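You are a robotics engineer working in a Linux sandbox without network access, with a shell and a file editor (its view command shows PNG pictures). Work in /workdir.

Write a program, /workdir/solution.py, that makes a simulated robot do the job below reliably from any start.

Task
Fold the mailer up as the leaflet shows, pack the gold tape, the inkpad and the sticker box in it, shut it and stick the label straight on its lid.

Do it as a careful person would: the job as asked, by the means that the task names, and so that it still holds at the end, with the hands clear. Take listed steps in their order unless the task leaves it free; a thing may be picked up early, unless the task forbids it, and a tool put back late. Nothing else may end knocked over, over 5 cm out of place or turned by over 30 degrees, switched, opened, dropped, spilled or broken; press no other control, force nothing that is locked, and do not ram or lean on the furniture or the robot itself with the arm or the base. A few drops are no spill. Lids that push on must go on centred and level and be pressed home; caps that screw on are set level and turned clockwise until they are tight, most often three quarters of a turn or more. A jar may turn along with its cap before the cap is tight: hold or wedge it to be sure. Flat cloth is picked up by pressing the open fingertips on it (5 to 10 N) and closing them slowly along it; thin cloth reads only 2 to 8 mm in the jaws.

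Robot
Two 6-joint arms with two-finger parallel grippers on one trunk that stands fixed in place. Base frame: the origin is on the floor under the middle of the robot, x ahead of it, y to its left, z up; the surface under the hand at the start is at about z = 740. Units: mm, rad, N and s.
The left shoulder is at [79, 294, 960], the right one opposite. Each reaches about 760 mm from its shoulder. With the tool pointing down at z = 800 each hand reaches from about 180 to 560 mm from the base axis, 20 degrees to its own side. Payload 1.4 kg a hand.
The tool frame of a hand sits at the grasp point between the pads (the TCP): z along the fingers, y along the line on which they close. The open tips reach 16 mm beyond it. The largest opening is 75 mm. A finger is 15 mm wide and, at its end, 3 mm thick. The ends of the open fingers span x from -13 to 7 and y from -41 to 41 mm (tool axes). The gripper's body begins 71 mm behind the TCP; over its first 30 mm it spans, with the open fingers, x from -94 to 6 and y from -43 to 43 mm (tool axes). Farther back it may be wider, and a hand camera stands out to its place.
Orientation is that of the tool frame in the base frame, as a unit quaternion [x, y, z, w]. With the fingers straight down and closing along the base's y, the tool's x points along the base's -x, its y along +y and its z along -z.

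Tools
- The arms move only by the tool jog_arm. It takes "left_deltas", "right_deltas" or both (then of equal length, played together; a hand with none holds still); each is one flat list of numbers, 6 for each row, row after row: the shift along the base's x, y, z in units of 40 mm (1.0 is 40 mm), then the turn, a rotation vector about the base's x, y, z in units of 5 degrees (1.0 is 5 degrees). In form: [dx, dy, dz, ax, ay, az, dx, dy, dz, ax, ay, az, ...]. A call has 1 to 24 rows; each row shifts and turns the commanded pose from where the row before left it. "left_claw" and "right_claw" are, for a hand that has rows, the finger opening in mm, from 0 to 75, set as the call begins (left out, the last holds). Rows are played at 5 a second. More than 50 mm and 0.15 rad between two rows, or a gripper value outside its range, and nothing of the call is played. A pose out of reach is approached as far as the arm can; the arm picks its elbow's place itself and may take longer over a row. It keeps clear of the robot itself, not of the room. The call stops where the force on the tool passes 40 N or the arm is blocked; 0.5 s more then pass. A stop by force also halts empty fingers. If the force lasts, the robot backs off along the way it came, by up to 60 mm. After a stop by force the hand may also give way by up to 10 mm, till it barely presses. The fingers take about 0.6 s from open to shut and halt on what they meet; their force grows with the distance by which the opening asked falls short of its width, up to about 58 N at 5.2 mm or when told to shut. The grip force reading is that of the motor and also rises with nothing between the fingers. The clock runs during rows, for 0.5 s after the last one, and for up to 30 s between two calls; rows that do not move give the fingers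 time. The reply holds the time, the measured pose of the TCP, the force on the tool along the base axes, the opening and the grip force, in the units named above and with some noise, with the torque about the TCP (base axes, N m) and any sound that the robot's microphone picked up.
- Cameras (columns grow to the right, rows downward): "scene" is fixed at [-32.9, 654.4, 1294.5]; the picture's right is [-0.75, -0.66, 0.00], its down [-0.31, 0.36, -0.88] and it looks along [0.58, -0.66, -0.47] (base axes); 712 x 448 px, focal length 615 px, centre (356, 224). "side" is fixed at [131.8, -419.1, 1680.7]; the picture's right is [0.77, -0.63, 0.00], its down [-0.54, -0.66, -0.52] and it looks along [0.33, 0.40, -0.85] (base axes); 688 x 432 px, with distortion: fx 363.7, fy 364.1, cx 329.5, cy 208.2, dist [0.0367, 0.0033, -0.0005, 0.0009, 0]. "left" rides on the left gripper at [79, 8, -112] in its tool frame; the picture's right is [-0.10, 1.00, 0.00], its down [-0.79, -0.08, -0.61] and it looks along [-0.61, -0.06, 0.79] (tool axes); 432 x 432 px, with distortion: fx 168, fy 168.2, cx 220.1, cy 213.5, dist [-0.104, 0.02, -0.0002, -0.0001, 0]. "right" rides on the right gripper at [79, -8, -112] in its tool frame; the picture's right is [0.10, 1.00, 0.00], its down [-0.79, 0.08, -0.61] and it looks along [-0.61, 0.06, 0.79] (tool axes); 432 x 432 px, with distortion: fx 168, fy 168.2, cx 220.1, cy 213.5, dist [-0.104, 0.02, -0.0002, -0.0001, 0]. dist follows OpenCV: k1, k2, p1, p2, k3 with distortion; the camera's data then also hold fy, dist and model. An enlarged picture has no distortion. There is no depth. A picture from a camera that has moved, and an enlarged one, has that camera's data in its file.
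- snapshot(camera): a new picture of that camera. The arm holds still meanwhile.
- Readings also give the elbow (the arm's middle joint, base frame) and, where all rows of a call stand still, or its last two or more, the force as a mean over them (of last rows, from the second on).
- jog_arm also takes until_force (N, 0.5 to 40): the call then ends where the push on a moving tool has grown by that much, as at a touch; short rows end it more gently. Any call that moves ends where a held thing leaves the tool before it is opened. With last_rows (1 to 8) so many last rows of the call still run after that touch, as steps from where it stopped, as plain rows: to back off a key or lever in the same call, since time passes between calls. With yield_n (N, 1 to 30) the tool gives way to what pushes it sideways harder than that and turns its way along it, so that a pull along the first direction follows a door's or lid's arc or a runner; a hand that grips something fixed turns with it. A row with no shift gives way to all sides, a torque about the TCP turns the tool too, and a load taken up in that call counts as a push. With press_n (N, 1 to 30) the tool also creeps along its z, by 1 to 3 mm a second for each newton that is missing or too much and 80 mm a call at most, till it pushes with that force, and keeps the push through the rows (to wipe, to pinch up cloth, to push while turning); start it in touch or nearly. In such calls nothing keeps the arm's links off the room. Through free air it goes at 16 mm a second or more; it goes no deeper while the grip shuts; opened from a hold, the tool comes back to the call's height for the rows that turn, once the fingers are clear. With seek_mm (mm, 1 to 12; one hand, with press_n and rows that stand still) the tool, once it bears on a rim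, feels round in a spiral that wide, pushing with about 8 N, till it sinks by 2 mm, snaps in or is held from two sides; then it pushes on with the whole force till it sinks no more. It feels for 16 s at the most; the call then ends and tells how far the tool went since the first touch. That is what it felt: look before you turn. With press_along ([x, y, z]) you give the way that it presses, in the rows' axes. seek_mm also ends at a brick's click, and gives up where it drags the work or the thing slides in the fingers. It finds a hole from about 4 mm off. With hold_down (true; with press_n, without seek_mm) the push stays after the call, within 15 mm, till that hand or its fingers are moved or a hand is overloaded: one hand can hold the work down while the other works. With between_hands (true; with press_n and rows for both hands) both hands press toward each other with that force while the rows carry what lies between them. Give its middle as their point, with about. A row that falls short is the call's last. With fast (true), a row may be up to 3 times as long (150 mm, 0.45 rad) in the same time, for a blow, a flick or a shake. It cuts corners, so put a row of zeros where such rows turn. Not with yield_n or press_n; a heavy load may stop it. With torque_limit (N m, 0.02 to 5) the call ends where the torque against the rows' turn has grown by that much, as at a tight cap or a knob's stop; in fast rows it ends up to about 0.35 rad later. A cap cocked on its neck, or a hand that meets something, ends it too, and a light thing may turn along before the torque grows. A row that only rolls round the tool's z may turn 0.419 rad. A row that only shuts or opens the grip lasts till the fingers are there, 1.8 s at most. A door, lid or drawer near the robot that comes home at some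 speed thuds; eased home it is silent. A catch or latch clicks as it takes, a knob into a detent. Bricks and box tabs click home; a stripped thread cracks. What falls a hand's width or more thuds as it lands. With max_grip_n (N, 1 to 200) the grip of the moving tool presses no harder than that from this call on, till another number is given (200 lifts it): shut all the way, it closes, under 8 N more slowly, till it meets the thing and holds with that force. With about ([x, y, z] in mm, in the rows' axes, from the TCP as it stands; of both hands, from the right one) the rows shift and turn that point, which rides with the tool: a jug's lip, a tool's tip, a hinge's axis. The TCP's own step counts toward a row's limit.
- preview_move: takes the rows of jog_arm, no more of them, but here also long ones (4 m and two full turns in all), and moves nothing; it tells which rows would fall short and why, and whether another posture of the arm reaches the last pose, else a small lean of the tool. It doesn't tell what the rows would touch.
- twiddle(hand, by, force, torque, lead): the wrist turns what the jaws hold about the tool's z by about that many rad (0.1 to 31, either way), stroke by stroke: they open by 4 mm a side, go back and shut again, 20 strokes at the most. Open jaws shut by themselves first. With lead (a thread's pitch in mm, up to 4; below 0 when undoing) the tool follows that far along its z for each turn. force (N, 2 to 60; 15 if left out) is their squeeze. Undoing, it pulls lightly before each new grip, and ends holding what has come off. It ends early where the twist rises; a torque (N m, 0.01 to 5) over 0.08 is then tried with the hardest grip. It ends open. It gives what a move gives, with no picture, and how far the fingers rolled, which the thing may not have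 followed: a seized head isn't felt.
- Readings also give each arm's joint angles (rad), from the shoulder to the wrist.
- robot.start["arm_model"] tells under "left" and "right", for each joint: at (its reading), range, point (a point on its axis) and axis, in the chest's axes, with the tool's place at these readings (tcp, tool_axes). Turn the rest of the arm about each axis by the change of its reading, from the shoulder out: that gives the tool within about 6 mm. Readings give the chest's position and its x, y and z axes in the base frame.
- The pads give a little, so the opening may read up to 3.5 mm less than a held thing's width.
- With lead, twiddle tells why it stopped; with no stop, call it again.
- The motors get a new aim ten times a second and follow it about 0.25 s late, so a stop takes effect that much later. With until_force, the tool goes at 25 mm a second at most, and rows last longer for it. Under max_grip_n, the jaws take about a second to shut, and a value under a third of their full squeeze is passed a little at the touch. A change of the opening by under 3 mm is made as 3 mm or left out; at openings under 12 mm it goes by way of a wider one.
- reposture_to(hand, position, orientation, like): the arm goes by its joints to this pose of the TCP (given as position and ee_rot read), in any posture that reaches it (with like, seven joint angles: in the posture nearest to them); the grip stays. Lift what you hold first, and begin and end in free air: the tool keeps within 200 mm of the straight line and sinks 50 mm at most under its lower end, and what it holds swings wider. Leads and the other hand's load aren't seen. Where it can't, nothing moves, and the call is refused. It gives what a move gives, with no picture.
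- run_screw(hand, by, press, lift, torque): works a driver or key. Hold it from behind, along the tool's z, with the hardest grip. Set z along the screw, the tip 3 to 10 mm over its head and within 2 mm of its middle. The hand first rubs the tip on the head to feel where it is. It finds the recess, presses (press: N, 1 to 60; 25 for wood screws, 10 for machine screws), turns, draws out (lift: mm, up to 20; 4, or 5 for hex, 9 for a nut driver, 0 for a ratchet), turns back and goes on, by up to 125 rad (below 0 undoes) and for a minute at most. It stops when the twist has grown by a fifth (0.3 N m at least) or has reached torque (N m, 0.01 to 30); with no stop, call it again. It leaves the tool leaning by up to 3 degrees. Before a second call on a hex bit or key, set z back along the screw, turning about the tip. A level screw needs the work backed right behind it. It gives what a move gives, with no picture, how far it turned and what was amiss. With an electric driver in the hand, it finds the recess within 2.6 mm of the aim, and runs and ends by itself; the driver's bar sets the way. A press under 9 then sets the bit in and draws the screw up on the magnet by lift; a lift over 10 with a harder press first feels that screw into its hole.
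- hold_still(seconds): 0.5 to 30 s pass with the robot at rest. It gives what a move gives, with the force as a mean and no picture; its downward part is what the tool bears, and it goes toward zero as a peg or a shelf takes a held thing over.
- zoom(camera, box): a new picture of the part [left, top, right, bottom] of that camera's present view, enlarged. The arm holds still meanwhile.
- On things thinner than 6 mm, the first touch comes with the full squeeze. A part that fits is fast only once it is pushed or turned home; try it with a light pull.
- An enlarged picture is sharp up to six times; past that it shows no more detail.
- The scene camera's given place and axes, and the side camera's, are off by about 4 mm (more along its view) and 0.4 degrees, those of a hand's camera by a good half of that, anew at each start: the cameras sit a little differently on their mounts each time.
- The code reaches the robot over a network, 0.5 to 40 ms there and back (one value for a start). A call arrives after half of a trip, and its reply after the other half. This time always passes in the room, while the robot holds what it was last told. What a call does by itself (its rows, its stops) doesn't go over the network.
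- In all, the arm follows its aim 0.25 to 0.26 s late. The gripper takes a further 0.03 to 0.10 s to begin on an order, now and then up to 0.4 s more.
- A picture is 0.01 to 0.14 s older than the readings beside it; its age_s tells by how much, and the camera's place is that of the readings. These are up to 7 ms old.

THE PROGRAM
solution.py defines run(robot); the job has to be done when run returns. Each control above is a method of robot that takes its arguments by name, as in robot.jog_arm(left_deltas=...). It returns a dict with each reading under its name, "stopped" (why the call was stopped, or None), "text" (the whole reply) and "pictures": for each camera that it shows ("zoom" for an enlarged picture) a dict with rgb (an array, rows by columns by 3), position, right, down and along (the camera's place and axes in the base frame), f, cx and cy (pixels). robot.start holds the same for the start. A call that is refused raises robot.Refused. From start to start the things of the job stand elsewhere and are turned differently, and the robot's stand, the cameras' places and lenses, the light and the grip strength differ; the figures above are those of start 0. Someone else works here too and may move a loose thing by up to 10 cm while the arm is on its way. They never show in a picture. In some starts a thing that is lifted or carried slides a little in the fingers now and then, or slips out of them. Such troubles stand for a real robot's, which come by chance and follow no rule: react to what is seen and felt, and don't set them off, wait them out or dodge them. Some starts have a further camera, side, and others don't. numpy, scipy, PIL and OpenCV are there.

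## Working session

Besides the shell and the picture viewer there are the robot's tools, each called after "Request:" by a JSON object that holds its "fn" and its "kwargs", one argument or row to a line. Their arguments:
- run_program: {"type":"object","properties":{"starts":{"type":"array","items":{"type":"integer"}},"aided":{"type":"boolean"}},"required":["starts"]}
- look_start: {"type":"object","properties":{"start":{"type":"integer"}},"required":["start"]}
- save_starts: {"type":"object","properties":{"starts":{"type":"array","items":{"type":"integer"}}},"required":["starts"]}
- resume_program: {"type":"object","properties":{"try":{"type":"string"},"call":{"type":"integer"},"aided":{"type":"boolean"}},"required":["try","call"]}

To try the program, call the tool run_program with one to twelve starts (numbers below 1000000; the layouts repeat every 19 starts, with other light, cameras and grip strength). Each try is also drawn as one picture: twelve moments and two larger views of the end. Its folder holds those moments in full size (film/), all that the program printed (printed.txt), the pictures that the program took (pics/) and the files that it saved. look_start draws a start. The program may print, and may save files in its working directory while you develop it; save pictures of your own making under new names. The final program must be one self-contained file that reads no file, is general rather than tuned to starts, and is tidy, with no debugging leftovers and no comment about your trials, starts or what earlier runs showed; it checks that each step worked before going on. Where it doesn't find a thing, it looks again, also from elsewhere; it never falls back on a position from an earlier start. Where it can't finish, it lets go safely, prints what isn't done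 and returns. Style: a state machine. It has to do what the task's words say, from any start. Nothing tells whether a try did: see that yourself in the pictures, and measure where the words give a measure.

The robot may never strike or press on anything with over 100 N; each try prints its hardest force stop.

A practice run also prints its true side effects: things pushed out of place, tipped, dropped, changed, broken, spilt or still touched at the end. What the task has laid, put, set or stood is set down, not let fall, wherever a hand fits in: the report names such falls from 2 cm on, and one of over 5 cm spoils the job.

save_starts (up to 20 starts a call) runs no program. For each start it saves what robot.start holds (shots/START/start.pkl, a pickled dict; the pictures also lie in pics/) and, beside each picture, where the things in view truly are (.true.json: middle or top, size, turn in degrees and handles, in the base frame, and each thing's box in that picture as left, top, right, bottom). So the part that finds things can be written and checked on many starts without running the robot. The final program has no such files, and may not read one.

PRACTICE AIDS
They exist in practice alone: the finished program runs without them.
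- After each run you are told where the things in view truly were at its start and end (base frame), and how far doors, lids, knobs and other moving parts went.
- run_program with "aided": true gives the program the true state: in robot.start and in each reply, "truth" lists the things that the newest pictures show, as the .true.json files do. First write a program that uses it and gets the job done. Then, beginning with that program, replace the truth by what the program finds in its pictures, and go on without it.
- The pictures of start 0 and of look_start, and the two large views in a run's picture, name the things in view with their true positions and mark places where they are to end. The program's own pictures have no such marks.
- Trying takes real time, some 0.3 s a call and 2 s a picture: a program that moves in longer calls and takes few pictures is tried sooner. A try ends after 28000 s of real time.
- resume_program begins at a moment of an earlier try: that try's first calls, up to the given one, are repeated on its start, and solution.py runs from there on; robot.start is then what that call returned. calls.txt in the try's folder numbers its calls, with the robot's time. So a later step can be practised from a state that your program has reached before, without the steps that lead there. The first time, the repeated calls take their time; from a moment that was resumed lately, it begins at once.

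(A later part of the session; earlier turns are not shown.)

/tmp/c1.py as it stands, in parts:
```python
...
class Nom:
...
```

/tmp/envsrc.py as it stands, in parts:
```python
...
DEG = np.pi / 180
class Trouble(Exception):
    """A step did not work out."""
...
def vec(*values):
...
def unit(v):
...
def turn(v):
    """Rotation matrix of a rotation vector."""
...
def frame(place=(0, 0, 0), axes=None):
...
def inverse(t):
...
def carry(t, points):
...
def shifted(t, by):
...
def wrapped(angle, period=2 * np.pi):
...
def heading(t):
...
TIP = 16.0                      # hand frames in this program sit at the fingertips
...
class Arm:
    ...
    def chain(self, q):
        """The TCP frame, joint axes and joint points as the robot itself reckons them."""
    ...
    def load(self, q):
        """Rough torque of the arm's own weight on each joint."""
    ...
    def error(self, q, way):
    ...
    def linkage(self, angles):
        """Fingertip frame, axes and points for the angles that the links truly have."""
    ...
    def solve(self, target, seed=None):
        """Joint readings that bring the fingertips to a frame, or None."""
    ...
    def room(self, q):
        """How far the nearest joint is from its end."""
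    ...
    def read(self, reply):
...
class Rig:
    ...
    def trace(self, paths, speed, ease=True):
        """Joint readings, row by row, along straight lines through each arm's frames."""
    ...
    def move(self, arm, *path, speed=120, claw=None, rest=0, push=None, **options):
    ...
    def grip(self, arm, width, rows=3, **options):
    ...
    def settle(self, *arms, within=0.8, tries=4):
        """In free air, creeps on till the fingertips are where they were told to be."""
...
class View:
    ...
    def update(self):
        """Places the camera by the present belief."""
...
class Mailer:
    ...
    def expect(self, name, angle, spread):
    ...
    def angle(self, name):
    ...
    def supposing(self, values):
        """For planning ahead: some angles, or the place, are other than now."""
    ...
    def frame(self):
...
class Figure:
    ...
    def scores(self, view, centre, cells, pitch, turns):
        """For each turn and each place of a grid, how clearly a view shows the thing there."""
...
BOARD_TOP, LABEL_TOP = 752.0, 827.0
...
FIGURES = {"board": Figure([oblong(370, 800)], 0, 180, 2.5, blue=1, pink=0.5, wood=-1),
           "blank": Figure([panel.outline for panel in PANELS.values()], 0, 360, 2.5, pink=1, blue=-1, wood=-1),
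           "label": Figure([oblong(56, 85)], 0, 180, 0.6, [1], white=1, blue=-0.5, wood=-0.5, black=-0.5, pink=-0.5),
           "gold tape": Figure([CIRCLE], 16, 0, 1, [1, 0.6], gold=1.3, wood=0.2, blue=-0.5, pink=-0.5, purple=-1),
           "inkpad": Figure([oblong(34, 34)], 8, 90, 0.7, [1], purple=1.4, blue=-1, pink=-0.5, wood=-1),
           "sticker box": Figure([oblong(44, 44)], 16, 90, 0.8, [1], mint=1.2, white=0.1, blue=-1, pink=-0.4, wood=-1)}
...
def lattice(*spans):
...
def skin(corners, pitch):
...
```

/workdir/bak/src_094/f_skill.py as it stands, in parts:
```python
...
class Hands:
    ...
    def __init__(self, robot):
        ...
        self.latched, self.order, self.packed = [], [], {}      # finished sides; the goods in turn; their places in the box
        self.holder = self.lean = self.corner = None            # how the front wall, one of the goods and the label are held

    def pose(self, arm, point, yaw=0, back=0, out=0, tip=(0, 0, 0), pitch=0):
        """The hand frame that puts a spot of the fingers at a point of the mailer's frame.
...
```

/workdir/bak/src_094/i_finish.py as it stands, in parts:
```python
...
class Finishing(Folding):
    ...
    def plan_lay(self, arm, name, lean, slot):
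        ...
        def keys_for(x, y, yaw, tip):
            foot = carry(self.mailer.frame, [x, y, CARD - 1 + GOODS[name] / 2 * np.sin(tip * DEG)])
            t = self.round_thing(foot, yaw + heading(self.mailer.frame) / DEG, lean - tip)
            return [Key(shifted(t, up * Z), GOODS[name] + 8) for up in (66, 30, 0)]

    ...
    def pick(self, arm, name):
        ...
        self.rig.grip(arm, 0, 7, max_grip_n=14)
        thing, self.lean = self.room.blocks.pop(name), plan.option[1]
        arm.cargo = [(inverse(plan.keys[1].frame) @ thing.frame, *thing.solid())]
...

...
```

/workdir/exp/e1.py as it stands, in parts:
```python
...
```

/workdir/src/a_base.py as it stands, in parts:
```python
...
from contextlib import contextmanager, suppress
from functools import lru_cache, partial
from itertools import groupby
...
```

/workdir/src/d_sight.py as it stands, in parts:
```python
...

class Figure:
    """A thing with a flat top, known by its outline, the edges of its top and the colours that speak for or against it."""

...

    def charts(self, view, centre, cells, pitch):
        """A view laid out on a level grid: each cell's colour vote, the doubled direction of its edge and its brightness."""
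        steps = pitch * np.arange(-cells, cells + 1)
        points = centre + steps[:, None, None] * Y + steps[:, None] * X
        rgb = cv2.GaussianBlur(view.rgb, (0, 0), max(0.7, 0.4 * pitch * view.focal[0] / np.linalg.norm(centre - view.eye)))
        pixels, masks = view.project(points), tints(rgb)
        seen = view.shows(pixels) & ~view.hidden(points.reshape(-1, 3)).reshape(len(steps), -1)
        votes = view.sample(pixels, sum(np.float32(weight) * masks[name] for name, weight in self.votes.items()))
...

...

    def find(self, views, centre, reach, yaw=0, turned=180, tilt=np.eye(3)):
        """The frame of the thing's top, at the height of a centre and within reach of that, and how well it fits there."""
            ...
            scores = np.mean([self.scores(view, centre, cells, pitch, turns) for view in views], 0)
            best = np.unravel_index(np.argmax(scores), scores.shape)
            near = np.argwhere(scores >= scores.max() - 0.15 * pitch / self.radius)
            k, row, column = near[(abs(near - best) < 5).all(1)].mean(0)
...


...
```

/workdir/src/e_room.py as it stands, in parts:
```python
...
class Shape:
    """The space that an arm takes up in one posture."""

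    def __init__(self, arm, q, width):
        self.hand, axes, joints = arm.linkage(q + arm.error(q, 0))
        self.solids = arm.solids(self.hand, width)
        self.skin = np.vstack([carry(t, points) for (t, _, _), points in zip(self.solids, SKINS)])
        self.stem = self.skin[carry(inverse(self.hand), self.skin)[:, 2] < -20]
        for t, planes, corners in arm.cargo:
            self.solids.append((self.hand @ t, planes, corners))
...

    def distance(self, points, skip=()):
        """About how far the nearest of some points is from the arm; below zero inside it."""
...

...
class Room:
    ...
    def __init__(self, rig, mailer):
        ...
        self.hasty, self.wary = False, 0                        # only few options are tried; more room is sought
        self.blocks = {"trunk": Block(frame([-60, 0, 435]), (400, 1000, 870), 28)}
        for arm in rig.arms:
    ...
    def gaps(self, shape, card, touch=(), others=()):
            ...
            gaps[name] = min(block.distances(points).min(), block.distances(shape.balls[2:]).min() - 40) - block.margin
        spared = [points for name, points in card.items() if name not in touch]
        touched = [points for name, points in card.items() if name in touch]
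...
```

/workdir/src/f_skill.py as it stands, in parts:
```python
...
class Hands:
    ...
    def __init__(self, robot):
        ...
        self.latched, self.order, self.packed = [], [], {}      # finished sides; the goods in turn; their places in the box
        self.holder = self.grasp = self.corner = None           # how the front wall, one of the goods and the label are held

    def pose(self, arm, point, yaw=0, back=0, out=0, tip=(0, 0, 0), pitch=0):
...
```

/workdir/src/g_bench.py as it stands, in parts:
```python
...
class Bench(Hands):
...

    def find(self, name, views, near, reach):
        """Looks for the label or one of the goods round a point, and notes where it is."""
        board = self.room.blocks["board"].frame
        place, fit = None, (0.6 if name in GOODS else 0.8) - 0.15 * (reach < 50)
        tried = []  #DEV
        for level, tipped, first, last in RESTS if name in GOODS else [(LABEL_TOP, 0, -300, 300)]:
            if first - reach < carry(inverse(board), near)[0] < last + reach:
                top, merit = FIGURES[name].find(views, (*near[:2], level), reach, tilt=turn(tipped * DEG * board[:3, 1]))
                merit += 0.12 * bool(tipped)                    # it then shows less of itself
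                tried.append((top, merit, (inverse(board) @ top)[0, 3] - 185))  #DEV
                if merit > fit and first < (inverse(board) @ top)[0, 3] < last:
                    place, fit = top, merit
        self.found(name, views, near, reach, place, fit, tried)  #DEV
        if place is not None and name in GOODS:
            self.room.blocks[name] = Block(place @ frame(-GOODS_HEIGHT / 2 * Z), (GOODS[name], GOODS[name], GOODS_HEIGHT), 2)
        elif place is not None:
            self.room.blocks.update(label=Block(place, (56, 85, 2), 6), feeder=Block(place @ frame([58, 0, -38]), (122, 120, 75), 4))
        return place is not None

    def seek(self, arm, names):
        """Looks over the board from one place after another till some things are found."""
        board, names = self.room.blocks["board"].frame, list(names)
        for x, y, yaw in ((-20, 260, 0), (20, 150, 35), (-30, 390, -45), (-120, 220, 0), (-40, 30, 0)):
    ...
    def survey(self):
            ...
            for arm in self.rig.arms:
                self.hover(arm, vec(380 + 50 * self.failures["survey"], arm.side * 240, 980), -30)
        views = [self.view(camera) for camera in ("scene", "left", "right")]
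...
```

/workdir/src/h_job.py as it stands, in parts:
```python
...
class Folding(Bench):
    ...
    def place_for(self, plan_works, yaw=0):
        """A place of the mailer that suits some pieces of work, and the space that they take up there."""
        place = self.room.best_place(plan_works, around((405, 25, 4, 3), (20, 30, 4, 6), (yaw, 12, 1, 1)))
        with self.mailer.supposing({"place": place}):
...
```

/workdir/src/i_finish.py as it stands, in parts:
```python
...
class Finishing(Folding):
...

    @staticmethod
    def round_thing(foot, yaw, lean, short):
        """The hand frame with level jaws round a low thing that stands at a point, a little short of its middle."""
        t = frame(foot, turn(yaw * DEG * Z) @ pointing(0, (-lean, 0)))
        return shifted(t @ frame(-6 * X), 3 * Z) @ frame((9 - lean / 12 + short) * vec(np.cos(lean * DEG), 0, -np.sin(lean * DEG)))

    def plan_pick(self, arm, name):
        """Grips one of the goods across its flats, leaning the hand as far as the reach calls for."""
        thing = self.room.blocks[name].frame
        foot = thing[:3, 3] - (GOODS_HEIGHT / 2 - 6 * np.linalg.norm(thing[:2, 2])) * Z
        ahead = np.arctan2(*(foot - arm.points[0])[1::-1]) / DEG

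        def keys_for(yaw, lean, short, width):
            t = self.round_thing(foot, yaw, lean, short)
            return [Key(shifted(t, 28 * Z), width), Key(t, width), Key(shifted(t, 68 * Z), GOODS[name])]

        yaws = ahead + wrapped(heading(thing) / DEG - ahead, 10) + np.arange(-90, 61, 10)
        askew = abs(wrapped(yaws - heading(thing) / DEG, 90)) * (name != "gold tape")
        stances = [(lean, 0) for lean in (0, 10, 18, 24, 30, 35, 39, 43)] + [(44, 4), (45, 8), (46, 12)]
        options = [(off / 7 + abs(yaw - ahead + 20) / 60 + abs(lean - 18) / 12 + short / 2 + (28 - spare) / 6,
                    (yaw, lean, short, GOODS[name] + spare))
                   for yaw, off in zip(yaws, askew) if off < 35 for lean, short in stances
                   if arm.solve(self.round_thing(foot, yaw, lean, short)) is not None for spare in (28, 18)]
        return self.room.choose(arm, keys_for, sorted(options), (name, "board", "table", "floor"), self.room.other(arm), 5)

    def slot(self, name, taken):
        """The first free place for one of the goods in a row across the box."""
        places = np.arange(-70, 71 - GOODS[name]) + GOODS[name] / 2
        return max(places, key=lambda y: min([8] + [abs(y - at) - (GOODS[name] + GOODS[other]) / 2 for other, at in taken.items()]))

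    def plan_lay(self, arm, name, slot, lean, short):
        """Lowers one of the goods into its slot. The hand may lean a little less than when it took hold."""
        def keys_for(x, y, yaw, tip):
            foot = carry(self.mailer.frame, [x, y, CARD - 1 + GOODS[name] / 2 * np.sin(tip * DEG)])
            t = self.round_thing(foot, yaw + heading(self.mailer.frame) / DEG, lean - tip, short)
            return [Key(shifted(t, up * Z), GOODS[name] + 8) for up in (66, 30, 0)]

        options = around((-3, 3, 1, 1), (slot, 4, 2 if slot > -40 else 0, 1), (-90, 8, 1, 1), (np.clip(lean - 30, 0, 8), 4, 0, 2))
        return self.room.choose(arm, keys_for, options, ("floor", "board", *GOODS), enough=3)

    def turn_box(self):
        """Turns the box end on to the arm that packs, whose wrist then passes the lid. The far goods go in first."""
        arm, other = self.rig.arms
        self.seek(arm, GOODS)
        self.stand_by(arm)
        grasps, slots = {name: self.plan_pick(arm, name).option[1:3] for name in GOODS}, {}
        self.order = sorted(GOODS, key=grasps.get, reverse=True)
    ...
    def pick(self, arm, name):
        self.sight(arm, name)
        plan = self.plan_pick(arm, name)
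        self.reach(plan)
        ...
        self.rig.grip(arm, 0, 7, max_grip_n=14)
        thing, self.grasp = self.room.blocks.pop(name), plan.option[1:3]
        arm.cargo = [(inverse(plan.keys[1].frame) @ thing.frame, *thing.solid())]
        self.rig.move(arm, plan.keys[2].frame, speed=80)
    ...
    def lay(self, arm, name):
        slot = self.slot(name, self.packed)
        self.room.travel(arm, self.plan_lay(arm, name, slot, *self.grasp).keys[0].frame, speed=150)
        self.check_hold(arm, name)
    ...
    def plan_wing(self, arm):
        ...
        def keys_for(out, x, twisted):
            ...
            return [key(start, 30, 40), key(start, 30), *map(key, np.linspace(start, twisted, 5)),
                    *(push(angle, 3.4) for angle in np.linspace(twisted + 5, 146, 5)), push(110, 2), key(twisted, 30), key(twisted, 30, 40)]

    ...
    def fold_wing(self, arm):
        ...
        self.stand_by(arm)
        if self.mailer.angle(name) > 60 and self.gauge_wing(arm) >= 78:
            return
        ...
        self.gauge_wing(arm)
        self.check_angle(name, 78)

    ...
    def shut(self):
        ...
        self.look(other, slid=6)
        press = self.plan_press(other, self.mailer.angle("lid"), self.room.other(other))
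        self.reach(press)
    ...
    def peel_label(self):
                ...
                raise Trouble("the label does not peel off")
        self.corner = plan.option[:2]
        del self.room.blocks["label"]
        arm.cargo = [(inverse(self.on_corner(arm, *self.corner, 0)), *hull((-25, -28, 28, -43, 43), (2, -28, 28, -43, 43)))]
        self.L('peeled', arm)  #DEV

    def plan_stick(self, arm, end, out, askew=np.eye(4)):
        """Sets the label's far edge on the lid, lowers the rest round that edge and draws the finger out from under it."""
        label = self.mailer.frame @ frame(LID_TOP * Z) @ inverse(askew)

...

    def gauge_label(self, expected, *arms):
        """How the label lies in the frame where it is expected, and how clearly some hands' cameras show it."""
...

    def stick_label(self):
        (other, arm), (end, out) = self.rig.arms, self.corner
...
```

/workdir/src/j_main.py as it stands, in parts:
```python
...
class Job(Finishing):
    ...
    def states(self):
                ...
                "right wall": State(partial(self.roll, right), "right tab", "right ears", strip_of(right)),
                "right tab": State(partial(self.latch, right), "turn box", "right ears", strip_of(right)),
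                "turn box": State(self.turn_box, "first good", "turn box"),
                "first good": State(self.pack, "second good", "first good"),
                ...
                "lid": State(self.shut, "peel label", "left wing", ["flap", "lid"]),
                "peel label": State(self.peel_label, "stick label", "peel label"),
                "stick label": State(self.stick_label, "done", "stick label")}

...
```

```bash
cd /workdir && sed -n 1,7p /tmp/c1.py > /tmp/c2.py && cat >> /tmp/c2.py <<'E'
def tr(s,S):
    b=s.room.blocks['trunk']; d=b.distances(S.skin); db=b.distances(S.balls[2:])-40
    return '%.0f at %s local %s; balls %.0f %d'%(d.min(),S.skin[d.argmin()].round(),carry(inverse(S.hand),S.skin[d.argmin()]).round(),db.min(),db.argmin()+2)
def cmp(s,a,k):
    q=a.solve(k.frame); print('  true',tr(s,Shape(a,q,k.width)),'| nominal',tr(s,Shape(Nom(a),q,k.width)))
for ck in ('','1'):
    s=load(f'runs/096_start65/ck_right_wall{ck}.pkl')[0]; L,R=s.rig.arms
    p=s.plan_sweep(R); print(p.option,p.merit)
    for k in p.keys[:3]: cmp(s,R,k)
    print(s.room.blocks['board'].frame[:2,3], s.room.blocks['label'].frame[:2,3])
for n in (58,61,64,66,67,68,72,73):
    s=load(f'runs/096_start{n}/ck_right_wall.pkl')[0]; L,R=s.rig.arms
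    p=s.plan_sweep(R); print(n,p.option,round(p.merit),s.belief['place']); cmp(s,R,p.keys[0])
E
python3 /tmp/c2.py; sed -n '9,47p' runs/096_start61/log.txt | cut -c1-150;  grep -h "^place " runs/096_start65/log.txt | tr '\n' ' '
```

```text
[-26.  26.  24.] -0.5289531947594577
  true 30 at [170. -90. 849.] local [ 104.   24. -150.]; balls 90 6 | nominal 16 at [156. -93. 854.] local [ 104.   24. -150.]; balls 81 6
  true 30 at [170. -84. 837.] local [ 104.   24. -150.]; balls 83 6 | nominal 16 at [156. -87. 842.] local [ 104.   24. -150.]; balls 73 6
  true 29 at [169. -62. 837.] local [ 104.   24. -150.]; balls 84 6 | nominal 16 at [156. -65. 843.] local [ 104.   24. -150.]; balls 74 6
[390. 130.] [ 420.8 -159.3]
plan plan_sweep r [-14,12,24] room -1 label 1
[-14.  12.  24.] -0.6110717954776845
  true 30 at [ 170. -141.  841.] local [ 104.  -24. -150.]; balls 108 6 | nominal 19 at [ 159. -143.  844.] local [ 104.  -24. -150.]; balls 99 6
  true 31 at [ 171. -135.  829.] local [ 104.  -24. -150.]; balls 102 6 | nominal 20 at [ 160. -137.  832.] local [ 104.  -24. -150.]; balls 92 6
  true 36 at [ 176. -114.  829.] local [ 104.  -24. -150.]; balls 106 6 | nominal 25 at [ 165. -116.  832.] local [ 104.  -24. -150.]; balls 95 6
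[390. 130.] [ 420.8 -159.3]
58 [-14.  12.  24.] 7 [404.4  50.9   0.1]
  true 118 at [ 258. -245.  863.] local [ 104.    8. -150.]; balls 215 6 | nominal 116 at [ 255. -227.  873.] local [ 104.   24. -150.]; balls 210 6
61 [-20.  12.  24.] 7 [402.8  80.9  12.2]
  true 173 at [ 313. -229.  874.] local [ 104.   24. -150.]; balls 270 4 | nominal 173 at [ 313. -229.  870.] local [ 104.   24. -150.]; balls 269 4
64 [-14.   5.  24.] 8 [406.   51.7  -0.4]
  true 133 at [ 273. -277.  851.] local [ 104.  -24. -150.]; balls 239 7 | nominal 135 at [ 275. -279.  856.] local [ 104.  -24. -150.]; balls 242 7
66 [-14.  12.  24.] 6 [378.6 111.3  12.1]
  true 155 at [ 294. -196.  876.] local [ 104.   24. -150.]; balls 256 4 | nominal 156 at [ 296. -195.  876.] local [ 104.   24. -150.]; balls 256 4
67 [-14.  12.  24.] 7 [378.1 169.7  -0.1]
  true 91 at [ 231. -149.  840.] local [ 104.  -24. -150.]; balls 173 6 | nominal 92 at [ 232. -142.  842.] local [ 104.  -24. -150.]; balls 176 6
68 [-14.  12.  24.] 6 [404.3  51.  -12. ]
  true 54 at [ 194. -230.  841.] local [ 104.  -24. -150.]; balls 139 6 | nominal 56 at [ 196. -233.  840.] local [ 104.  -24. -150.]; balls 137 6
72 [-14.  19.  24.] 5 [403.5 138.4 -12.5]
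  true 40 at [ 180. -126.  828.] local [ 104.  -24. -150.]; balls 99 6 | nominal 46 at [ 186. -128.  830.] local [ 104.  -24. -150.]; balls 109 6
73 [-14.  12.  24.] 8 [404.3  52.7   0.3]
  true 119 at [ 259. -243.  863.] local [ 104.    8. -150.]; balls 216 6 | nominal 117 at [ 257. -224.  870.] local [ 104.   24. -150.]; balls 212 6
== arrange 27 t 36
placed [262,-25.4,0.9] edge 1
shove plan 831 [-47,176,0] 2
no plan plan_shove r [(-inf, ('reach', 5), [85.0, 0.0])] (-16.0, ('trunk', 2), [85.0, 8.0])
   ! 29 left hand out of reach, approached as far as the arm can: row 16 (row 16: the arm would meet the robot's body; short by 4.0 mm and 0.035 rad)
second way: <run_path>.Trouble: a move was out of reach travel:1293 play:428 send:352 fall_short:377
#34 saw 0.89   at [262,-26,1] err [-0.1,0.1,-0.1]
expect [271.9,-25.3,-4.8]
#43 saw 0.96   at [275,-26,-3] err [-0.3,-0.9,0]
placed [274.7,-26.9,-3] edge 17
shove plan 512 [-30,-197.5,0] 4
no plan plan_shove l [(-inf, ('reach', 0), [-4.0, 0.0])] (-34.0, ('trunk', 2), [176.0, 8.0])
no plan plan_shove r [(-40.0, ('trunk', 2), [-4.0, 0.0])] (-10.0, ('trunk', 2), [-4.0, -16.0])
shove plan 586 [-47,-176,0] 4
no plan plan_shove l [(-inf, ('reach', 0), [-84.0, 0.0])] (-16.0, ('trunk', 0), [-84.0, 22.0])
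   ! 45 right hand out of reach, approached as far as the arm can: row 15 (row 15: the arm would meet the robot's body; short by 5.0 mm and 0.017 rad)
second way: <run_path>.Trouble: a move was out of reach travel:1293 play:428 send:352 fall_short:377
#50 saw 0.94   at [275,-26,-3] err [-0.2,-1.1,0]
expect [294.8,-28.1,8.5]
#58 saw 0.93   at [301,-27,6] err [-0.7,-0.9,0.3]
placed [300.3,-27.9,6.3] edge 35
shove plan 347 [-47,176,0] 4
   ! 60 left hand out of reach, approached as far as the arm can: row 16 (row 16: the arm would meet the robot's body; short by 7.0 mm and 0.017 rad)
second way: <run_path>.Trouble: a move was out of reach travel:1293 play:428 send:352 fall_short:377
#65 saw 0.93   at [301,-27,6] err [-0.4,-1.3,0.3]
expect [317.3,-19.3,-5.5]
#73 saw 0.91   at [321,-23,-3] err [0.1,-1.3,-0.2]
placed [321.1,-24.3,-3.2] edge 64
shove plan 228 [-102.3,28,0] 2
   ! 75 right hand out of reach, approached as far as the arm can: row 24 (row 24: the arm would meet the robot's body; short by 5.0 mm and 0.0 rad)
second way: <run_path>.Trouble: a move was out of reach travel:1293 play:428 send:352 fall_short:377
#80 saw 0.89   at [321,-23,-3] err [0.3,-1.4,-0.2]
expect [347,-23.8,-6.1]
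#89 saw 0.90   at [346,-24,-6] err [0.5,-0.9,0.2]
placed [346.5,-24.9,-5.8] edge 92
== raise_walls 89 t 142
   ! 91 left hand out of reach, approached as far as the arm can: row 21 (row 21: the arm would meet the robot's body; short by 5.0 mm and 0.017 rad)
#94 saw 0.93   at [346,-24,-6] err [0.3,-0.9,0.2]
#100 saw 0.90   at [346,-24,-6] err [0.7,-1.1,0.2]
place [355,50,-12] 2.8 place [355,20,-12] 3.2 place [355,170,0] -10.2 place [330,20,0] -4.4 place [380,140,-12] -3.7 place [405,20,40] 3.4 place [405,20,12] 5.7 place [430,50,0] 5.3 
```

```bash
cd /workdir && cp -r src bak/src_096 && cat > /tmp/p.py <<'E'
exec(open('/workdir/tools/ed.py').read())
sub('a','from functools import lru_cache, partial','from functools import cached_property, lru_cache, partial')
sub('e','''    """The space that an arm takes up in one posture."""

    def __init__(self, arm, q, width):
        self.hand, axes, joints = arm.linkage(q + arm.error(q, 0))
''','''    """The space that an arm takes up in one posture: truly, or as the robot reckons it when it keeps clear of itself."""

    def __init__(self, arm, q, width, truly=True):
        t, axes, joints = arm.linkage(q + arm.error(q, 0)) if truly else arm.chain(q)
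        self.posture, self.hand = (arm, q.copy(), width), t if truly else t @ frame(TIP * Z)
''')
sub('e','for t, planes, corners in arm.cargo:','for t, planes, corners in arm.cargo * truly:')
sub('e','''    def distance(self, points, skip=()):''','''    @cached_property
    def reckoned(self):
        return Shape(*self.posture, False)

    def distance(self, points, skip=()):''')
put('e','apart','''
    def clearance(self, other):
        links = (np.linalg.norm(self.balls[:, None] - other.balls, axis=2) - BALL_RADII[:, None] - BALL_RADII).min() - 3
        return min(self.distance(other.skin), other.distance(self.skin), links)

    def apart(self, other):
        """The room to spare toward the other arm."""
        room = self.clearance(other) - 9
        return room if room > 33 else min(room, self.reckoned.clearance(other.reckoned) - 13)
''')
sub('e','(400, 1000, 870), 28)','(400, 1000, 870), 16)')
sub('e','''        spared = [points for name''','''        if gaps["trunk"] < 45:
            gaps["guarded trunk"] = self.blocks["trunk"].distances(shape.reckoned.skin).min() - 27
        spared = [points for name''')
# finder
sub('d','''class Figure:''','''def level_grid(centre, cells, pitch):
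    steps = pitch * np.arange(-cells, cells + 1)
    return centre + steps[:, None, None] * Y + steps[:, None] * X


class Figure:''')
sub('d','''        steps = pitch * np.arange(-cells, cells + 1)
        points = centre + steps[:, None, None] * Y + steps[:, None] * X
''','''        points = level_grid(centre, cells, pitch)
''')
sub('d','.reshape(len(steps), -1)','.reshape(len(points), -1)')
sub('d','turned=180, tilt=np.eye(3)):','turned=180, tilt=np.eye(3), zone=None):')
sub('d','''            best = np.unravel_index(np.argmax(scores), scores.shape)
''','''            if zone:
                scores -= np.maximum(zone.distances(level_grid(centre, cells, pitch)), 0)
            best = np.unravel_index(np.argmax(scores), scores.shape)
''')
put('g','find','''
    def find(self, name, views, near, reach):
        """Looks for the label or one of the goods round a point, and notes where it is. A doubtful spot gets a closer look."""
        board, place, fit = self.room.blocks["board"].frame, None, 0
        tried = []  #DEV
        for level, tipped, first, last in RESTS if name in GOODS else [(LABEL_TOP, 0, -300, 300)]:
            zone = Block(board @ frame((first + last) / 2 * X), (last - first, 1600, 400), 0)
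            if zone.distances(near) < reach:
                top, merit = FIGURES[name].find(views, (*near[:2], level), reach, tilt=turn(tipped * DEG * board[:3, 1]), zone=zone)
                merit += 0.12 * bool(tipped)                    # it then shows less of itself
                tried.append((top, merit, (inverse(board) @ top)[0, 3] - 185))  #DEV
                if merit > fit:
                    place, fit = top, merit
        self.found(name, views, near, reach, place, fit, tried)  #DEV
        if fit < (0.6 if name in GOODS else 0.8) - 0.15 * (reach < 50):
            return reach > 50 and fit > 0.35 and self.find(name, [self.close_up(views[0].camera, place[:3, 3], 80)], place[:3, 3], 50)
        if name in GOODS:
            self.room.blocks[name] = Block(place @ frame(-GOODS_HEIGHT / 2 * Z), (GOODS[name], GOODS[name], GOODS_HEIGHT), 2)
        else:
            self.room.blocks.update(label=Block(place, (56, 85, 2), 6), feeder=Block(place @ frame([58, 0, -38]), (122, 120, 75), 4))
        return True
''')
# goods
put('i','round_thing','''
    @staticmethod
    def round_thing(foot, yaw, lean):
        """The hand frame with level jaws round a low thing that stands at a point."""
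        t = frame(foot, turn(yaw * DEG * Z) @ pointing(0, (-lean, 0)))
        return shifted(t @ frame(-6 * X), 3 * Z) @ frame((9 - lean / 12) * vec(np.cos(lean * DEG), 0, -np.sin(lean * DEG)))
''')
put('i','plan_pick','''
    def plan_pick(self, arm, name):
        """Grips one of the goods across its flats, leaning the hand as far as the reach calls for."""
        thing = self.room.blocks[name].frame
        foot = thing[:3, 3] - GOODS_HEIGHT / 2 * Z
        ahead = np.arctan2(*(foot - arm.points[0])[1::-1]) / DEG

        def keys_for(yaw, lean, width):
            t = self.round_thing(foot, yaw, lean)
            return [Key(shifted(t, 28 * Z), width), Key(t, width), Key(shifted(t, 68 * Z), GOODS[name])]

        yaws = ahead + wrapped(heading(thing) / DEG - ahead, 10) + np.arange(-90, 61, 10)
        askew = abs(wrapped(yaws - heading(thing) / DEG, 90)) * (name != "gold tape")
        options = [(off / 7 + abs(yaw - ahead + 20) / 60 + abs(lean - 18) / 12 + (28 - spare) / 6, (yaw, lean, GOODS[name] + spare))
                   for yaw, off in zip(yaws, askew) if off < 35 for lean in (0, 10, 18, 24, 30, 35, 39, 43)
                   if arm.solve(self.round_thing(foot, yaw, lean)) is not None for spare in (28, 18)]
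        return self.room.choose(arm, keys_for, sorted(options), (name, "board", "table", "floor"), self.room.other(arm), 5)

    def plan_drag(self, arm, name):
        """Presses the closed fingertips on one of the goods and draws it toward the shoulder."""
        top = carry(self.room.blocks[name].frame, GOODS_HEIGHT / 2 * Z)
        way, low = unit((arm.points[0] - top) * [1, 1, 0]), min(-4, BOARD_TOP + 9 - top[2])

        def keys_for(short, lean, length):
            axes = pointing(np.arctan2(-way[1], -way[0]) / DEG, lean * way[:2])
            return [Key(frame(top + (short + near) * way + up * Z, axes) @ frame(-6 * X), 0, -push * Z)
                    for near, up, push in ((0, 22, 0), (0, low, 1), (length, low, 1), (length, 60, 0))]

        options = [(short / 4 + lean / 20 - length / 10, (short, lean, length))
                   for short in (3, 7, 11) for lean in (20, 28, 35, 40, 43, 46) for length in (50, 30)]
        return self.room.choose(arm, keys_for, sorted(options), (name, "board", "table"), self.room.other(arm), 3)

    def is_handy(self, arm, name):
        """Whether one of the goods lies flat and can be gripped."""
        with suppress(Trouble):
            return self.room.blocks[name].frame[2, 2] > 0.99 and self.plan_pick(arm, name)

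    def fetch(self, arm, name):
        """Draws one of the goods onto the board if it has tipped over the far edge or lies too far off."""
        for _ in range(3):
            if self.is_handy(arm, name):
                return
            self.sight(arm, name, self.plan_drag)
            plan = self.plan_drag(arm, name)
            self.reach(plan)
            self.rig.settle(arm, within=2, tries=2)
            self.follow(plan, plan.keys[1:2], 20, 1)
            self.W(arm, 0)  #DEV
            self.follow(plan, plan.keys[2:3], 25, 1)
            self.W(arm, 0)  #DEV
            self.follow(plan, plan.keys[3:], 60)
            self.rig.grip(arm, 75)
            self.spy(arm, name, plan.keys[2].frame[:3, 3]) or self.seek(arm, [name])
''')
put('i','slot','''
    def slot(self, name, taken):
        """The first free place for one of the goods in a row across the box."""
        places = np.arange(-64, 71 - GOODS[name]) + GOODS[name] / 2
        return max(places, key=lambda y: min([7] + [abs(y - at) - (GOODS[name] + GOODS[other]) / 2 for other, at in taken.items()]))
''')
sub('i','def plan_lay(self, arm, name, slot, lean, short):','def plan_lay(self, arm, name, slot, lean):')
sub('i','lean - tip, short)','lean - tip)')
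sub('i','(slot, 4, 2 if slot > -40 else 0, 1)','(slot, 4, 1 if slot > -40 else 0, 1)')
put('i','turn_box','''
    def fetch_goods(self):
        self.seek(self.left, GOODS)
        for name in GOODS:
            self.fetch(self.left, name)

    def turn_box(self):
        """Turns the box end on to the arm that packs, whose wrist then passes the lid. The far goods go in first."""
        arm, other = self.rig.arms
        self.stand_by(arm)
        leans, slots = {name: self.plan_pick(arm, name).option[1] for name in GOODS}, {}
        self.order = sorted(GOODS, key=leans.get, reverse=True)
        for name in self.order:
            slots[name] = self.slot(name, slots)
        self.grip_front(other, self.place_for(lambda: [self.plan_lay(arm, name, slots[name], leans[name]) for name in GOODS], 40)[0])
        self.ungrip(other)
        self.park(other)
        self.look(arm, other, slid=5)
''')
put('i','sight','''
    def spy(self, arm, name, near):
        return self.find(name, [self.close_up(arm.name, near, 130)], near, 45)

    def sight(self, arm, name, plan_for):
        """Hovers over one of the goods till that is seen to stay in its place."""
        for _ in range(4):
            before = self.room.blocks[name].frame[:3, 3]
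            self.room.travel(arm, plan_for(arm, name).keys[-1].frame, 75)
            if not self.spy(arm, name, before):
                self.seek(arm, [name])
            elif np.linalg.norm(self.room.blocks[name].frame[:3, 3] - before) < 20:
                return
        raise Trouble("the %s is not where it was seen" % name)
''')
sub('i','''        self.sight(arm, name)
        plan = self.plan_pick(arm, name)''','''        self.fetch(arm, name)
        self.sight(arm, name, self.plan_pick)
        self.fetch(arm, name)
        plan = self.plan_pick(arm, name)''')
sub('i','''        thing, self.grasp = self.room.blocks.pop(name), plan.option[1:3]
''','''        thing, self.lean, self.way_back = self.room.blocks.pop(name), plan.option[1], plan.keys[:0:-1]
''')
import re
f='/workdir/src/i_finish.py'; t=open(f).read().replace('*self.grasp','self.lean'); open(f,'w').write(t)
sub('f','''        self.holder = self.grasp = self.corner = None           # how the front wall, one of the goods and the label are held
''','''        self.holder = self.lean = self.corner = None            # how the front wall, one of the goods and the label are held
        self.way_back = []                                      # keys that put back what is carried
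''')
# wings
sub('i','np.linspace(twisted + 5, 146, 5)','np.linspace(twisted + 5, 148 + 6 * (start > 60), 5)')
sub('i','''        if self.mailer.angle(name) > 60 and self.gauge_wing(arm) >= 78:''','''        least = 84 + 4 * min(self.failures["lid"], 1) - self.room.wary
        if self.mailer.angle(name) > 45 and self.gauge_wing(arm) >= least + self.room.wary:''')
sub('i','self.check_angle(name, 78)','self.check_angle(name, least)')
# lid
sub('i','''        press = self.plan_press(other''','''        if self.mailer.angle("lid") < 55:
            self.follow(plan, plan.keys[-3:3:-1], 60, 3)
            self.mailer.expect("lid", 0, 8)
            raise Trouble("the lid has caught on a wall")
        press = self.plan_press(other''')
# label
sub('i','''        self.corner = plan.option[:2]
        del self.room.blocks["label"]
''','''        if self.gauge_label(self.room.blocks["label"].frame, 3, arm)[1] > 0.7:
            raise Trouble("the label has stayed on the feeder")
        self.corner, self.way_back = plan.option[:2], plan.keys[:2:-1]
        del self.room.blocks["label"]
''')
sub('i','def plan_stick(self, arm, end, out, askew=np.eye(4)):','def plan_stick(self, arm, end, out):')
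sub('i','frame(LID_TOP * Z) @ inverse(askew)','frame([2, 0, LID_TOP])')
put('i','gauge_label','''
    def gauge_label(self, expected, within, *arms):
        """By how many degrees the label is turned from a frame, and how clearly some hands' cameras show it about there."""
        views = [self.close_up(arm.name, expected[:3, 3], 100) for arm in arms]
        place, fit = FIGURES["label"].find(views, expected[:3, 3], within, heading(expected) / DEG, within)
        self.found("label", views, expected, within, place, fit, [(0, fit, 0)])  #DEV
        log('label off', (inverse(expected) @ place)[:3, 3], '%.1f' % (heading(inverse(expected) @ place) / DEG))  #DEV
        return abs(heading(inverse(expected) @ place)) / DEG, fit

    def check_label(self, most):
        """Takes both hands aside and makes sure that the label lies on the lid, turned by some degrees at most."""
        for arm in self.rig.arms:
            self.stand_by(arm)
        self.look(*self.rig.arms, slid=3)
        turned, fit = self.gauge_label(self.mailer.frame @ frame(LID_TOP * Z), 20, *self.rig.arms)
        if fit < 0.3 or turned > most:
            raise Trouble("the label does not lie straight on the lid")
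''')
put('i','stick_label','''
    def lay_label(self):
        """Lays the label on the lid and tacks it there with the other hand before letting go."""
        (other, arm), (end, out) = self.rig.arms, self.corner
        if arm.cargo:
            self.stand_by(other)
            plan = self.approach(lambda: self.plan_stick(arm, end, out), other)
            arm.cargo = []
            self.follow(plan, plan.keys[1:2], 30)
            self.rig.settle(arm)
            self.L('hover', arm)  #DEV
            self.follow(plan, plan.keys[2:5], 15, 1)
            dab = self.plan_dabs(other, [(3, -5 * end)], plan.shapes[4:])
            self.reach(dab)
            self.follow(dab, dab.keys[1:4], 25, 1)
            self.L('dabbed', arm)  #DEV
            self.follow(plan, plan.keys[5:6], 30, 2)
            self.follow(plan, plan.keys[6:], 15, 1)
            self.L('out', arm)  #DEV
        self.check_label(45)

    def smooth_label(self):
        """Presses the label on all over, row by row."""
        arm, end = self.left, self.corner[0]
        for spots in np.split(lattice((19, -19, 3), (-35 * end, 35 * end, 6)), 3):
            dab = self.plan_dabs(arm, spots, self.room.other(arm))
            self.reach(dab)
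            self.follow(dab, dab.keys, 40)
            self.look(*self.rig.arms, slid=3)
        self.check_label(8)
        self.L('end', arm)  #DEV
''')
sub('j','''"right tab": State(partial(self.latch, right), "turn box", "right ears", strip_of(right)),
                "turn box": State(self.turn_box, "first good", "turn box"),''','''"right tab": State(partial(self.latch, right), "fetch goods", "right ears", strip_of(right)),
                "fetch goods": State(self.fetch_goods, "turn box", "fetch goods"),
                "turn box": State(self.turn_box, "first good", "fetch goods"),''')
sub('j','''"peel label": State(self.peel_label, "stick label", "peel label"),
                "stick label": State(self.stick_label, "done", "stick label")}''','''"peel label": State(self.peel_label, "lay label", "peel label"),
                "lay label": State(self.lay_label, "smooth label", "lay label"),
                "smooth label": State(self.smooth_label, "done", "smooth label")}''')
put('j','work','''
    def give_up(self, undone):
        """Puts back what a hand still carries and tells what is left to do."""
        for arm in self.rig.arms:
            if arm.cargo:
                with suppress(Exception):
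                    self.room.travel(arm, self.way_back[0].frame)
                    self.rig.move(arm, *(key.frame for key in self.way_back), speed=40)
                    arm.cargo = []
                    self.ungrip(arm, arm.width + 20, 60)
        print("Not done: " + ", ".join(undone))

    def work(self, name="survey"):
        states = self.states()
        while name != "done":
            state, self.room.wary = states[name], 4 * self.failures[name]
            if self.entering(name): return  #DEV
            try:
                state.action()
                name = state.following
            except Exception as trouble:
                print("%s: %s" % (name, trouble))
                log('TROUBLE', trace())  #DEV
                with suppress(Exception):
                    self.recover(state.creases)
                self.failures[name] += 1
                if self.failures[name] == TRIES:
                    return self.give_up(list(states)[list(states).index(name):])
                name = state.fallback
''')
sub('h','(yaw, 12, 1, 1)))','(yaw, 12, 2, 2)))')
E
python3 /tmp/p.py && cat tools/dry.py tools/drys.sh tools/build.py
```

```text
#!/usr/bin/env python3
"""kinematic dry run of solution.py: dry.py LAYOUT [x y]  (uses the checkpoint built in, if any)"""
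import sys,pickle,glob,json,os,time,numpy as np
G={'__name__':'sol'};exec(compile(open('/workdir/solution.py').read(),'solution.py','exec'),G)
s=int(sys.argv[1])%19;st=pickle.load(open(f'/workdir/shots/{s}/start.pkl','rb'))
T={}
for f in glob.glob(f'/workdir/shots/{s}/pics/*.true.json'):
    d=json.load(open(f))
    for t in (d if isinstance(d,list) else d['things']): T[t['name']]=t
if len(sys.argv)>2: T['mailer']['centre'][:2]=map(float,sys.argv[2:4]);T['mailer']['yaw']=-90
st['truth']=[t for n,t in T.items() if not n.startswith('mailer ')]
class Fake:
    start=st;Refused=RuntimeError
    def snapshot(s,camera,box=None): return {'pictures':{camera:st['pictures'][camera]}}
    zoom=snapshot
    def reposture_to(s,**k): return {"text":"time"}
    def hold_still(s,seconds): tm[0]+=seconds; return {"text":"time"}
tm=[0]
def send(self,orders,claws=None,stops=0,**o0):
    self.clicks+=1;tm[0]+=max(map(len,orders.values()))*.2+.5
    for a,r in orders.items():
        S=G['Shape'];o=self.other(a);O=[S(o,o.sent,o.claw),S(o,o.aim,o.claw)]
        d=np.array([[min(x.distance(y.skin),y.distance(x.skin)) for y in O] for x in [S(a,q,a.claw) for q in r[::2]]])
        if d.min()<int(os.environ.get('NEAR',7)): print('    near other',a.name,d.min(0).round(),'row',d.min(1).argmin()*2,'of',len(r))
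        a.sent=r[-1];a.q=a.aim.copy();a.force=np.zeros(3)
        if claws and a in claws:a.claw=claws[a];a.width=max(a.claw,2) if o0.get('max_grip_n')!=14 and not a.cargo else 40
G['Rig'].hear=lambda s,r:r;G['Rig'].send=send;G['Mailer'].match=lambda *a,**k:1;G['dump']=lambda *a:0
G['Mailer'].merits=np.zeros(3);G['Mailer'].gauge=lambda s,v,h,a,b:(88 if s.angle(h)>70 else s.angle(h),1);G['Mailer'].track=lambda *a,**k:1
fr=lambda t:G['frame'](t['centre'],G['turn'](G['Z']*(t['yaw']+90)*G['DEG']))
if 'blue project board' not in T: b=fr(T['label'])@G['frame']([-30,290,-81]);T['blue project board']=dict(centre=b[:3,3],yaw=T['label']['yaw'])
def find(s,views,c,*a,**kw):
    n=[k for k,v in G['FIGURES'].items() if v is s][0];f=fr(T[{'board':'blue project board','blank':'mailer'}.get(n,n)]);f[2,3]=c[2]
    if a[0]==30: f[:3,3]=c
    return f,1
G['Figure'].find=find
for n in('report','before','W','S','mark','L','found'): setattr(G['Lab'],n,lambda *a,**k:{})
G['View'].find_fingers=lambda s:True;G['DRY']=int(os.environ.get('V',1));G['Lab'].mark=lambda s,n:print(n,end='; ');G['Lab'].check_angle=lambda *a:0
os.chdir('/tmp');t0=time.time()
G['run'](Fake());print('dry done',round(tm[0]),'s; cpu',round(time.time()-t0))
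#!/bin/bash
# drys.sh layouts...: dry runs, two at a time, filtered
F='gauge\|^lies\|^touch down\|^back [0-9]\|^plan hover\|^expect\|^shove plan\|^gauge\|^peel lag\|^[a-z ]* width'
echo $@ | tr ' ' '\n' | xargs -P2 -I{} sh -c "/workdir/tools/dry.py {} > /tmp/dry_{} 2>&1"
for i in $@; do echo "== $i"; grep -v "$F" /tmp/dry_$i | cut -c1-200 | awk '!s[$0]++' | head -${N:-22} | tr '\n' '|'; echo; done
#!/usr/bin/env python3
"""build.py exp/file.py [checkpoint.pkl]  -> solution.py for an experiment"""
import sys,glob,base64,zlib
src=''.join(open(f).read() for f in sorted(glob.glob('/workdir/src/[a-z]_*.py')))+open('/workdir/src/dev.py').read()+open('/workdir/exp/common.py').read()+'\n\n'+open('/workdir/exp/prim.py').read()+'\n\n'+open(sys.argv[1]).read()
res=base64.b64encode(zlib.compress(open(sys.argv[2],'rb').read())).decode() if len(sys.argv)>2 else ''
open('/workdir/solution.py','w').write(src+f'\nRESUME = {res!r}\n')
compile(src,'solution.py','exec')
```

```bash
cd /workdir && cat > /tmp/p.py <<'E'
exec(open('/workdir/tools/ed.py').read())
sub('tools/dry.py',"    return f,1\n","""    if a[0]==20: f=G['frame'](c,G['turn'](G['Z']*a[1]*G['DEG']))
    return f,(1 if a[0]!=3 and np.allclose(kw.get('tilt',np.eye(3)),np.eye(3)) else 0)
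""")
E
python3 /tmp/p.py; tools/build.py exp/e1.py && N=40 tools/drys.sh 8 4 | grep -o "plan [^|]*\|TROUBLE[^|]*\|dry done[^|]*\|place \[[^|]*"
```

```text
TROUBLE KeyError: 'guarded trunk' survey:1671 hover:1609 reach:1388 travel:1306 way:1265 passable:1263 clear:1256 <genexpr>:1256
plan hover l [375,275,980] room -1 joints 0
plan hover l [(-inf, ('reach', 0), [530.0, 240.0, 980.0])] (-inf, ('reach', 0), [565.0, 275.0, 1030.0])
TROUBLE sol.Trouble: the left hand has no room for this survey:1662 hover:1609 choose:1212
dry done 71 s; cpu 2
TROUBLE KeyError: 'guarded trunk' survey:1671 hover:1609 reach:1388 travel:1306 way:1265 passable:1263 clear:1256 <genexpr>:1256
plan hover l [375,275,980] room -1 joints 0
plan hover l [(-inf, ('reach', 0), [530.0, 240.0, 980.0])] (-inf, ('reach', 0), [565.0, 275.0, 1030.0])
TROUBLE sol.Trouble: the left hand has no room for this survey:1662 hover:1609 choose:1212
dry done 69 s; cpu 2
```

```bash
cd /workdir && cat > /tmp/p.py <<'E'
exec(open('/workdir/tools/ed.py').read())
sub('e','''gaps["guarded trunk"] = self.blocks["trunk"].distances(shape.reckoned.skin).min() - 27''','''gaps["trunk"] = min(gaps["trunk"], self.blocks["trunk"].distances(shape.reckoned.skin).min() - 27)''')
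sub('e','if gaps["trunk"] < 45:','if gaps["trunk"] < 60:')
sub('g','vec(380 + 50 * self.failures["survey"], arm.side * 240, 980)','vec(340 + 40 * self.failures["survey"], arm.side * 240, 950)')
E
python3 /tmp/p.py; tools/build.py exp/e1.py && N=40 tools/drys.sh 8 4 | grep -o "plan [^|]*\|TROUBLE[^|]*\|dry done[^|]*\|place \[[^|]*"
```

```text
plan plan_shove r [(-inf, ('reach', 0), [-3.0, 0.0])] (-inf, ('reach', 5), [-183.0, 28.0])
plan plan_shove r [87.8,0] room -2 trunk 2
place [330,50,-24] 3.1
place [355,20,-12] 3.2
place [305,200,24] -10.1
plan plan_sweep r [-8,5,24] room -1 feeder 0
plan grip_front l [34,20] room -5 other arm 3
plan plan_sweep r [-8,5,24] room -1 feeder 0
place [405,20,40] 5.7
TROUBLE sol.Trouble: the sticker box is not in the box pack:2390
place [405,20,12] 5.7
plan grip_front r [66,25] room -2 other arm 1
place [430,50,0] 5.3
plan plan_dabs l [(-22.0, ('aim', 3), [-80.0, 8.0])] (-21.0, ('aim', 2), [-80.0, 0.0])
TROUBLE sol.Trouble: the left hand has no room for this lay_label:2683 plan_dabs:2653 choose:1212
dry done 906 s; cpu 133
plan plan_shove l [(-inf, ('reach', 0), [-0.0, 0.0])] (-31.0, ('trunk', 3), [180.0, 8.0])
plan plan_shove r [19.8,-16] room -6 trunk 3
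plan plan_shove r [(-inf, ('reach', 5), [85.0, 0.0])] (-16.0, ('trunk', 2), [85.0, 8.0])
plan plan_shove l [(-inf, ('reach', 0), [-83.0, 0.0])] (-24.0, ('trunk', 2), [-83.0, 22.0])
plan plan_shove r [(-inf, ('reach', 6), [91.0, 0.0])] (-8.0, ('trunk', 2), [91.0, 8.0])
plan plan_shove l [(-15.0, ('trunk', 2), [-91.0, 0.0])] (-7.0, ('trunk', 2), [-71.0, -16.0])
plan plan_shove r [88.9,-16] room -2 trunk 2
plan plan_shove l [-88.4,-16] room -1 trunk 2
plan plan_shove r [71.6,-16] room -0 trunk 1
plan plan_shove l [-89,-16] room -3 trunk 2
plan plan_shove r [71,-16] room -5 trunk 1
plan plan_shove l [-83.6,-8] room -3 trunk 2
place [405,20,12] 5.7
place [405,20,0] 4.5
place [380,80,12] 2.9
place [405,20,40] 5.7
TROUBLE sol.Trouble: the sticker box is not in the box pack:2390
place [405,20,0] 6.0
place [430,20,0] 5.7
plan plan_dabs l [(-22.0, ('aim', 3), [-80.0, 8.0])] (-22.0, ('aim', 3), [-20.0, 16.0])
TROUBLE sol.Trouble: the left hand has no room for this lay_label:2683 plan_dabs:2653 choose:1212
```

```bash
cd /workdir && cat > /tmp/p.py <<'E'
exec(open('/workdir/tools/ed.py').read())
sub('i','''            plan = self.approach(lambda: self.plan_stick(arm, end, out), other)
            arm.cargo = []
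''','''            self.approach(lambda: self.plan_stick(arm, end, out), other)
            arm.cargo = []
            plan = self.plan_stick(arm, end, out)
''')
E
python3 /tmp/p.py; cat > /tmp/c3.py <<'E'
exec(open('/workdir/tools/env.py').read())
log=lambda *a:0
s=load('runs/096_start65/ck_right_ears.pkl')[0]; L,R=s.rig.arms
s.room.blocks['trunk'].margin=16
print({n:b.frame[:2,3].round().tolist() for n,b in s.room.blocks.items() if n in (*GOODS,'label','board')}, s.belief['place'])
for yaw in eval(sys.argv[1]):
  for x in (305,330,355,380):
    row=[]
    for y in (110,140,170,200,230):
        with s.mailer.supposing({'place':vec(x,y,yaw),**dict.fromkeys(ears_of(R),88)}):
            try:
                p=s.plan_sweep(R); s.room.spare(R,p.keys,("board", *strip_of(R), *ears_of(R))); t='%3.0f %-8s'%(p.merit,s.room.tight[0][:6]+str(s.room.tight[1]))
            except Trouble: t='  -         '
            row.append('%s f%3.0f'%(t,s.room.lies_free()))
    print(yaw,x,' | '.join(row))
E
python3 /tmp/c3.py "(-24,-12,0)" > /tmp/o1 & python3 /tmp/c3.py "(12,24)" > /tmp/o2; wait; cat /tmp/o1; tail -n+2 /tmp/o2
```

```text
{'board': [390.0, 130.0], 'gold tape': [535.0, 477.0], 'inkpad': [409.0, 495.0], 'sticker box': [540.0, 313.0], 'label': [421.0, -159.0]} [357.5   4.6 -14.3]
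-24 305   -          f 15 |   -          f 15 |   -          f 16 |   -          f 16 |   -          f 16
-24 330   -          f 40 |   -          f 40 |   -          f 41 |   -          f 41 |   -          f 41
-24 355   -          f 65 |   -          f 65 |   -          f 66 |   -          f 66 |   -          f 66
-24 380   -          f 69 |   -          f 82 |   -          f 79 |   -          f 63 |   -          f 53
-12 305   -          f 30 |   -          f 30 |   -          f 30 |   -          f 31 |   -          f 31
-12 330   -          f 55 |   -          f 55 |   -          f 55 |   -          f 56 |   -          f 56
-12 355   -          f 55 |   -          f 66 |   -          f 80 |   -          f 81 |   -          f 81
-12 380  -6 label3   f 31 |  -4 label2   f 46 |  -2 trunk0   f 71 |   2 label1   f 72 |   5 trunk0   f 62
0 305   -          f 47 |   -          f 48 |   -          f 48 |   -          f 48 |   -          f 49
0 330  -5 trunk3   f 40 |  -5 trunk3   f 55 |  -4 label0   f 73 |  -1 trunk12  f 73 |  -1 trunk12  f 74
0 355  -7 label2   f 17 |  -6 label1   f 41 |  -6 label0   f 70 |  -0 label0   f 98 |   6 label0   f 99
0 380   -          f  8 |   -          f 38 |   -          f 68 |  -5 label0   f 84 |   2 feeder0  f 77
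12 305   -          f 31 |   -          f 32 |   -          f 32 |  -5 feeder0  f 33 |  -2 card9    f 33
12 330   -          f 22 |   -          f 51 |   -          f 57 |   -          f 58 |   6 card9    f 58
12 355   -          f 16 |   -          f 46 |   -          f 75 |   -          f 83 |   6 feeder0  f 83
12 380   -          f 11 |   -          f 40 |   -          f 70 |   -          f 99 |   4 feeder0  f 95
24 305   -          f 17 |   -          f 17 |   -          f 17 |  -3 feeder1  f 18 |   6 card9    f 18
24 330   -          f 25 |   -          f 42 |   -          f 42 |   -          f 43 |   6 card9    f 43
24 355   -          f 15 |   -          f 43 |   -          f 67 |   -          f 68 |   6 card9    f 68
24 380   -          f  6 |   -          f 36 |   -          f 66 |   -          f 93 |   5 table3   f 93
```

```bash
cd /workdir && cat > /tmp/p.py <<'E'
exec(open('/workdir/tools/ed.py').read())
sub('h','(20, 30, 4, 6), (yaw, 12, 2, 2)))','(20, 30, 5, 8), (yaw, 12, 1, 1)))')
sub('tools/dry.py',"if a[0]==30: f[:3,3]=c","if a[0]==30: f=G['frame'](c,G['turn'](G['Z']*.7))")
E
python3 /tmp/p.py; tools/build.py exp/e1.py && N=60 tools/drys.sh 8 13 | grep -o "plan [^|]*\|TROUBLE[^|]*\|dry done[^|]*\|place \[[^|]*"
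```

```text
plan plan_shove r [(-inf, ('reach', 0), [-3.0, 0.0])] (-inf, ('reach', 5), [-183.0, 28.0])
plan plan_shove r [87.8,0] room -2 trunk 2
place [405,170,0] 2.7
place [355,50,-12] 2.9
plan plan_bend r [(-inf, ('reach', 7), [0.0, 0.0, 0.0])] (-22.0, ('feeder', 0), [-12.0, 5.0, -6.0])
TROUBLE sol.Trouble: the right hand has no room for this fold_ears:2120 place_for:1997 plan_works:2112 plan_ear:2037 plan_bend:1526 choose:1212
plan plan_bend r [(-inf, ('reach', 7), [0.0, 0.0, 0.0])] (-20.0, ('feeder', 0), [-12.0, 5.0, -6.0])
plan plan_bend r [(-inf, ('reach', 7), [0.0, 0.0, 0.0])] (-16.0, ('feeder', 0), [-12.0, 5.0, -6.0])
plan plan_bend r [(-inf, ('reach', 6), [0.0, 0.0, 0.0])] (-14.0, ('feeder', 0), [-12.0, 5.0, -6.0])
dry done 427 s; cpu 234
place [430,50,0] 5.0
place [430,20,0] 4.2
place [430,50,0] 3.8
plan plan_pick l [] 0
plan plan_drag l [11,46,50] room -6 joints 0
plan plan_pick l [] 0
plan plan_pick l [] 0
TROUBLE sol.Trouble: the left hand has no room for this turn_box:2309 plan_pick:2247 choose:1212
plan plan_pick l [] 0
plan plan_pick l [] 0
plan plan_pick l [] 0
plan plan_pick l [] 0
plan plan_pick l [] 0
plan plan_pick l [] 0
dry done 707 s; cpu 59
```

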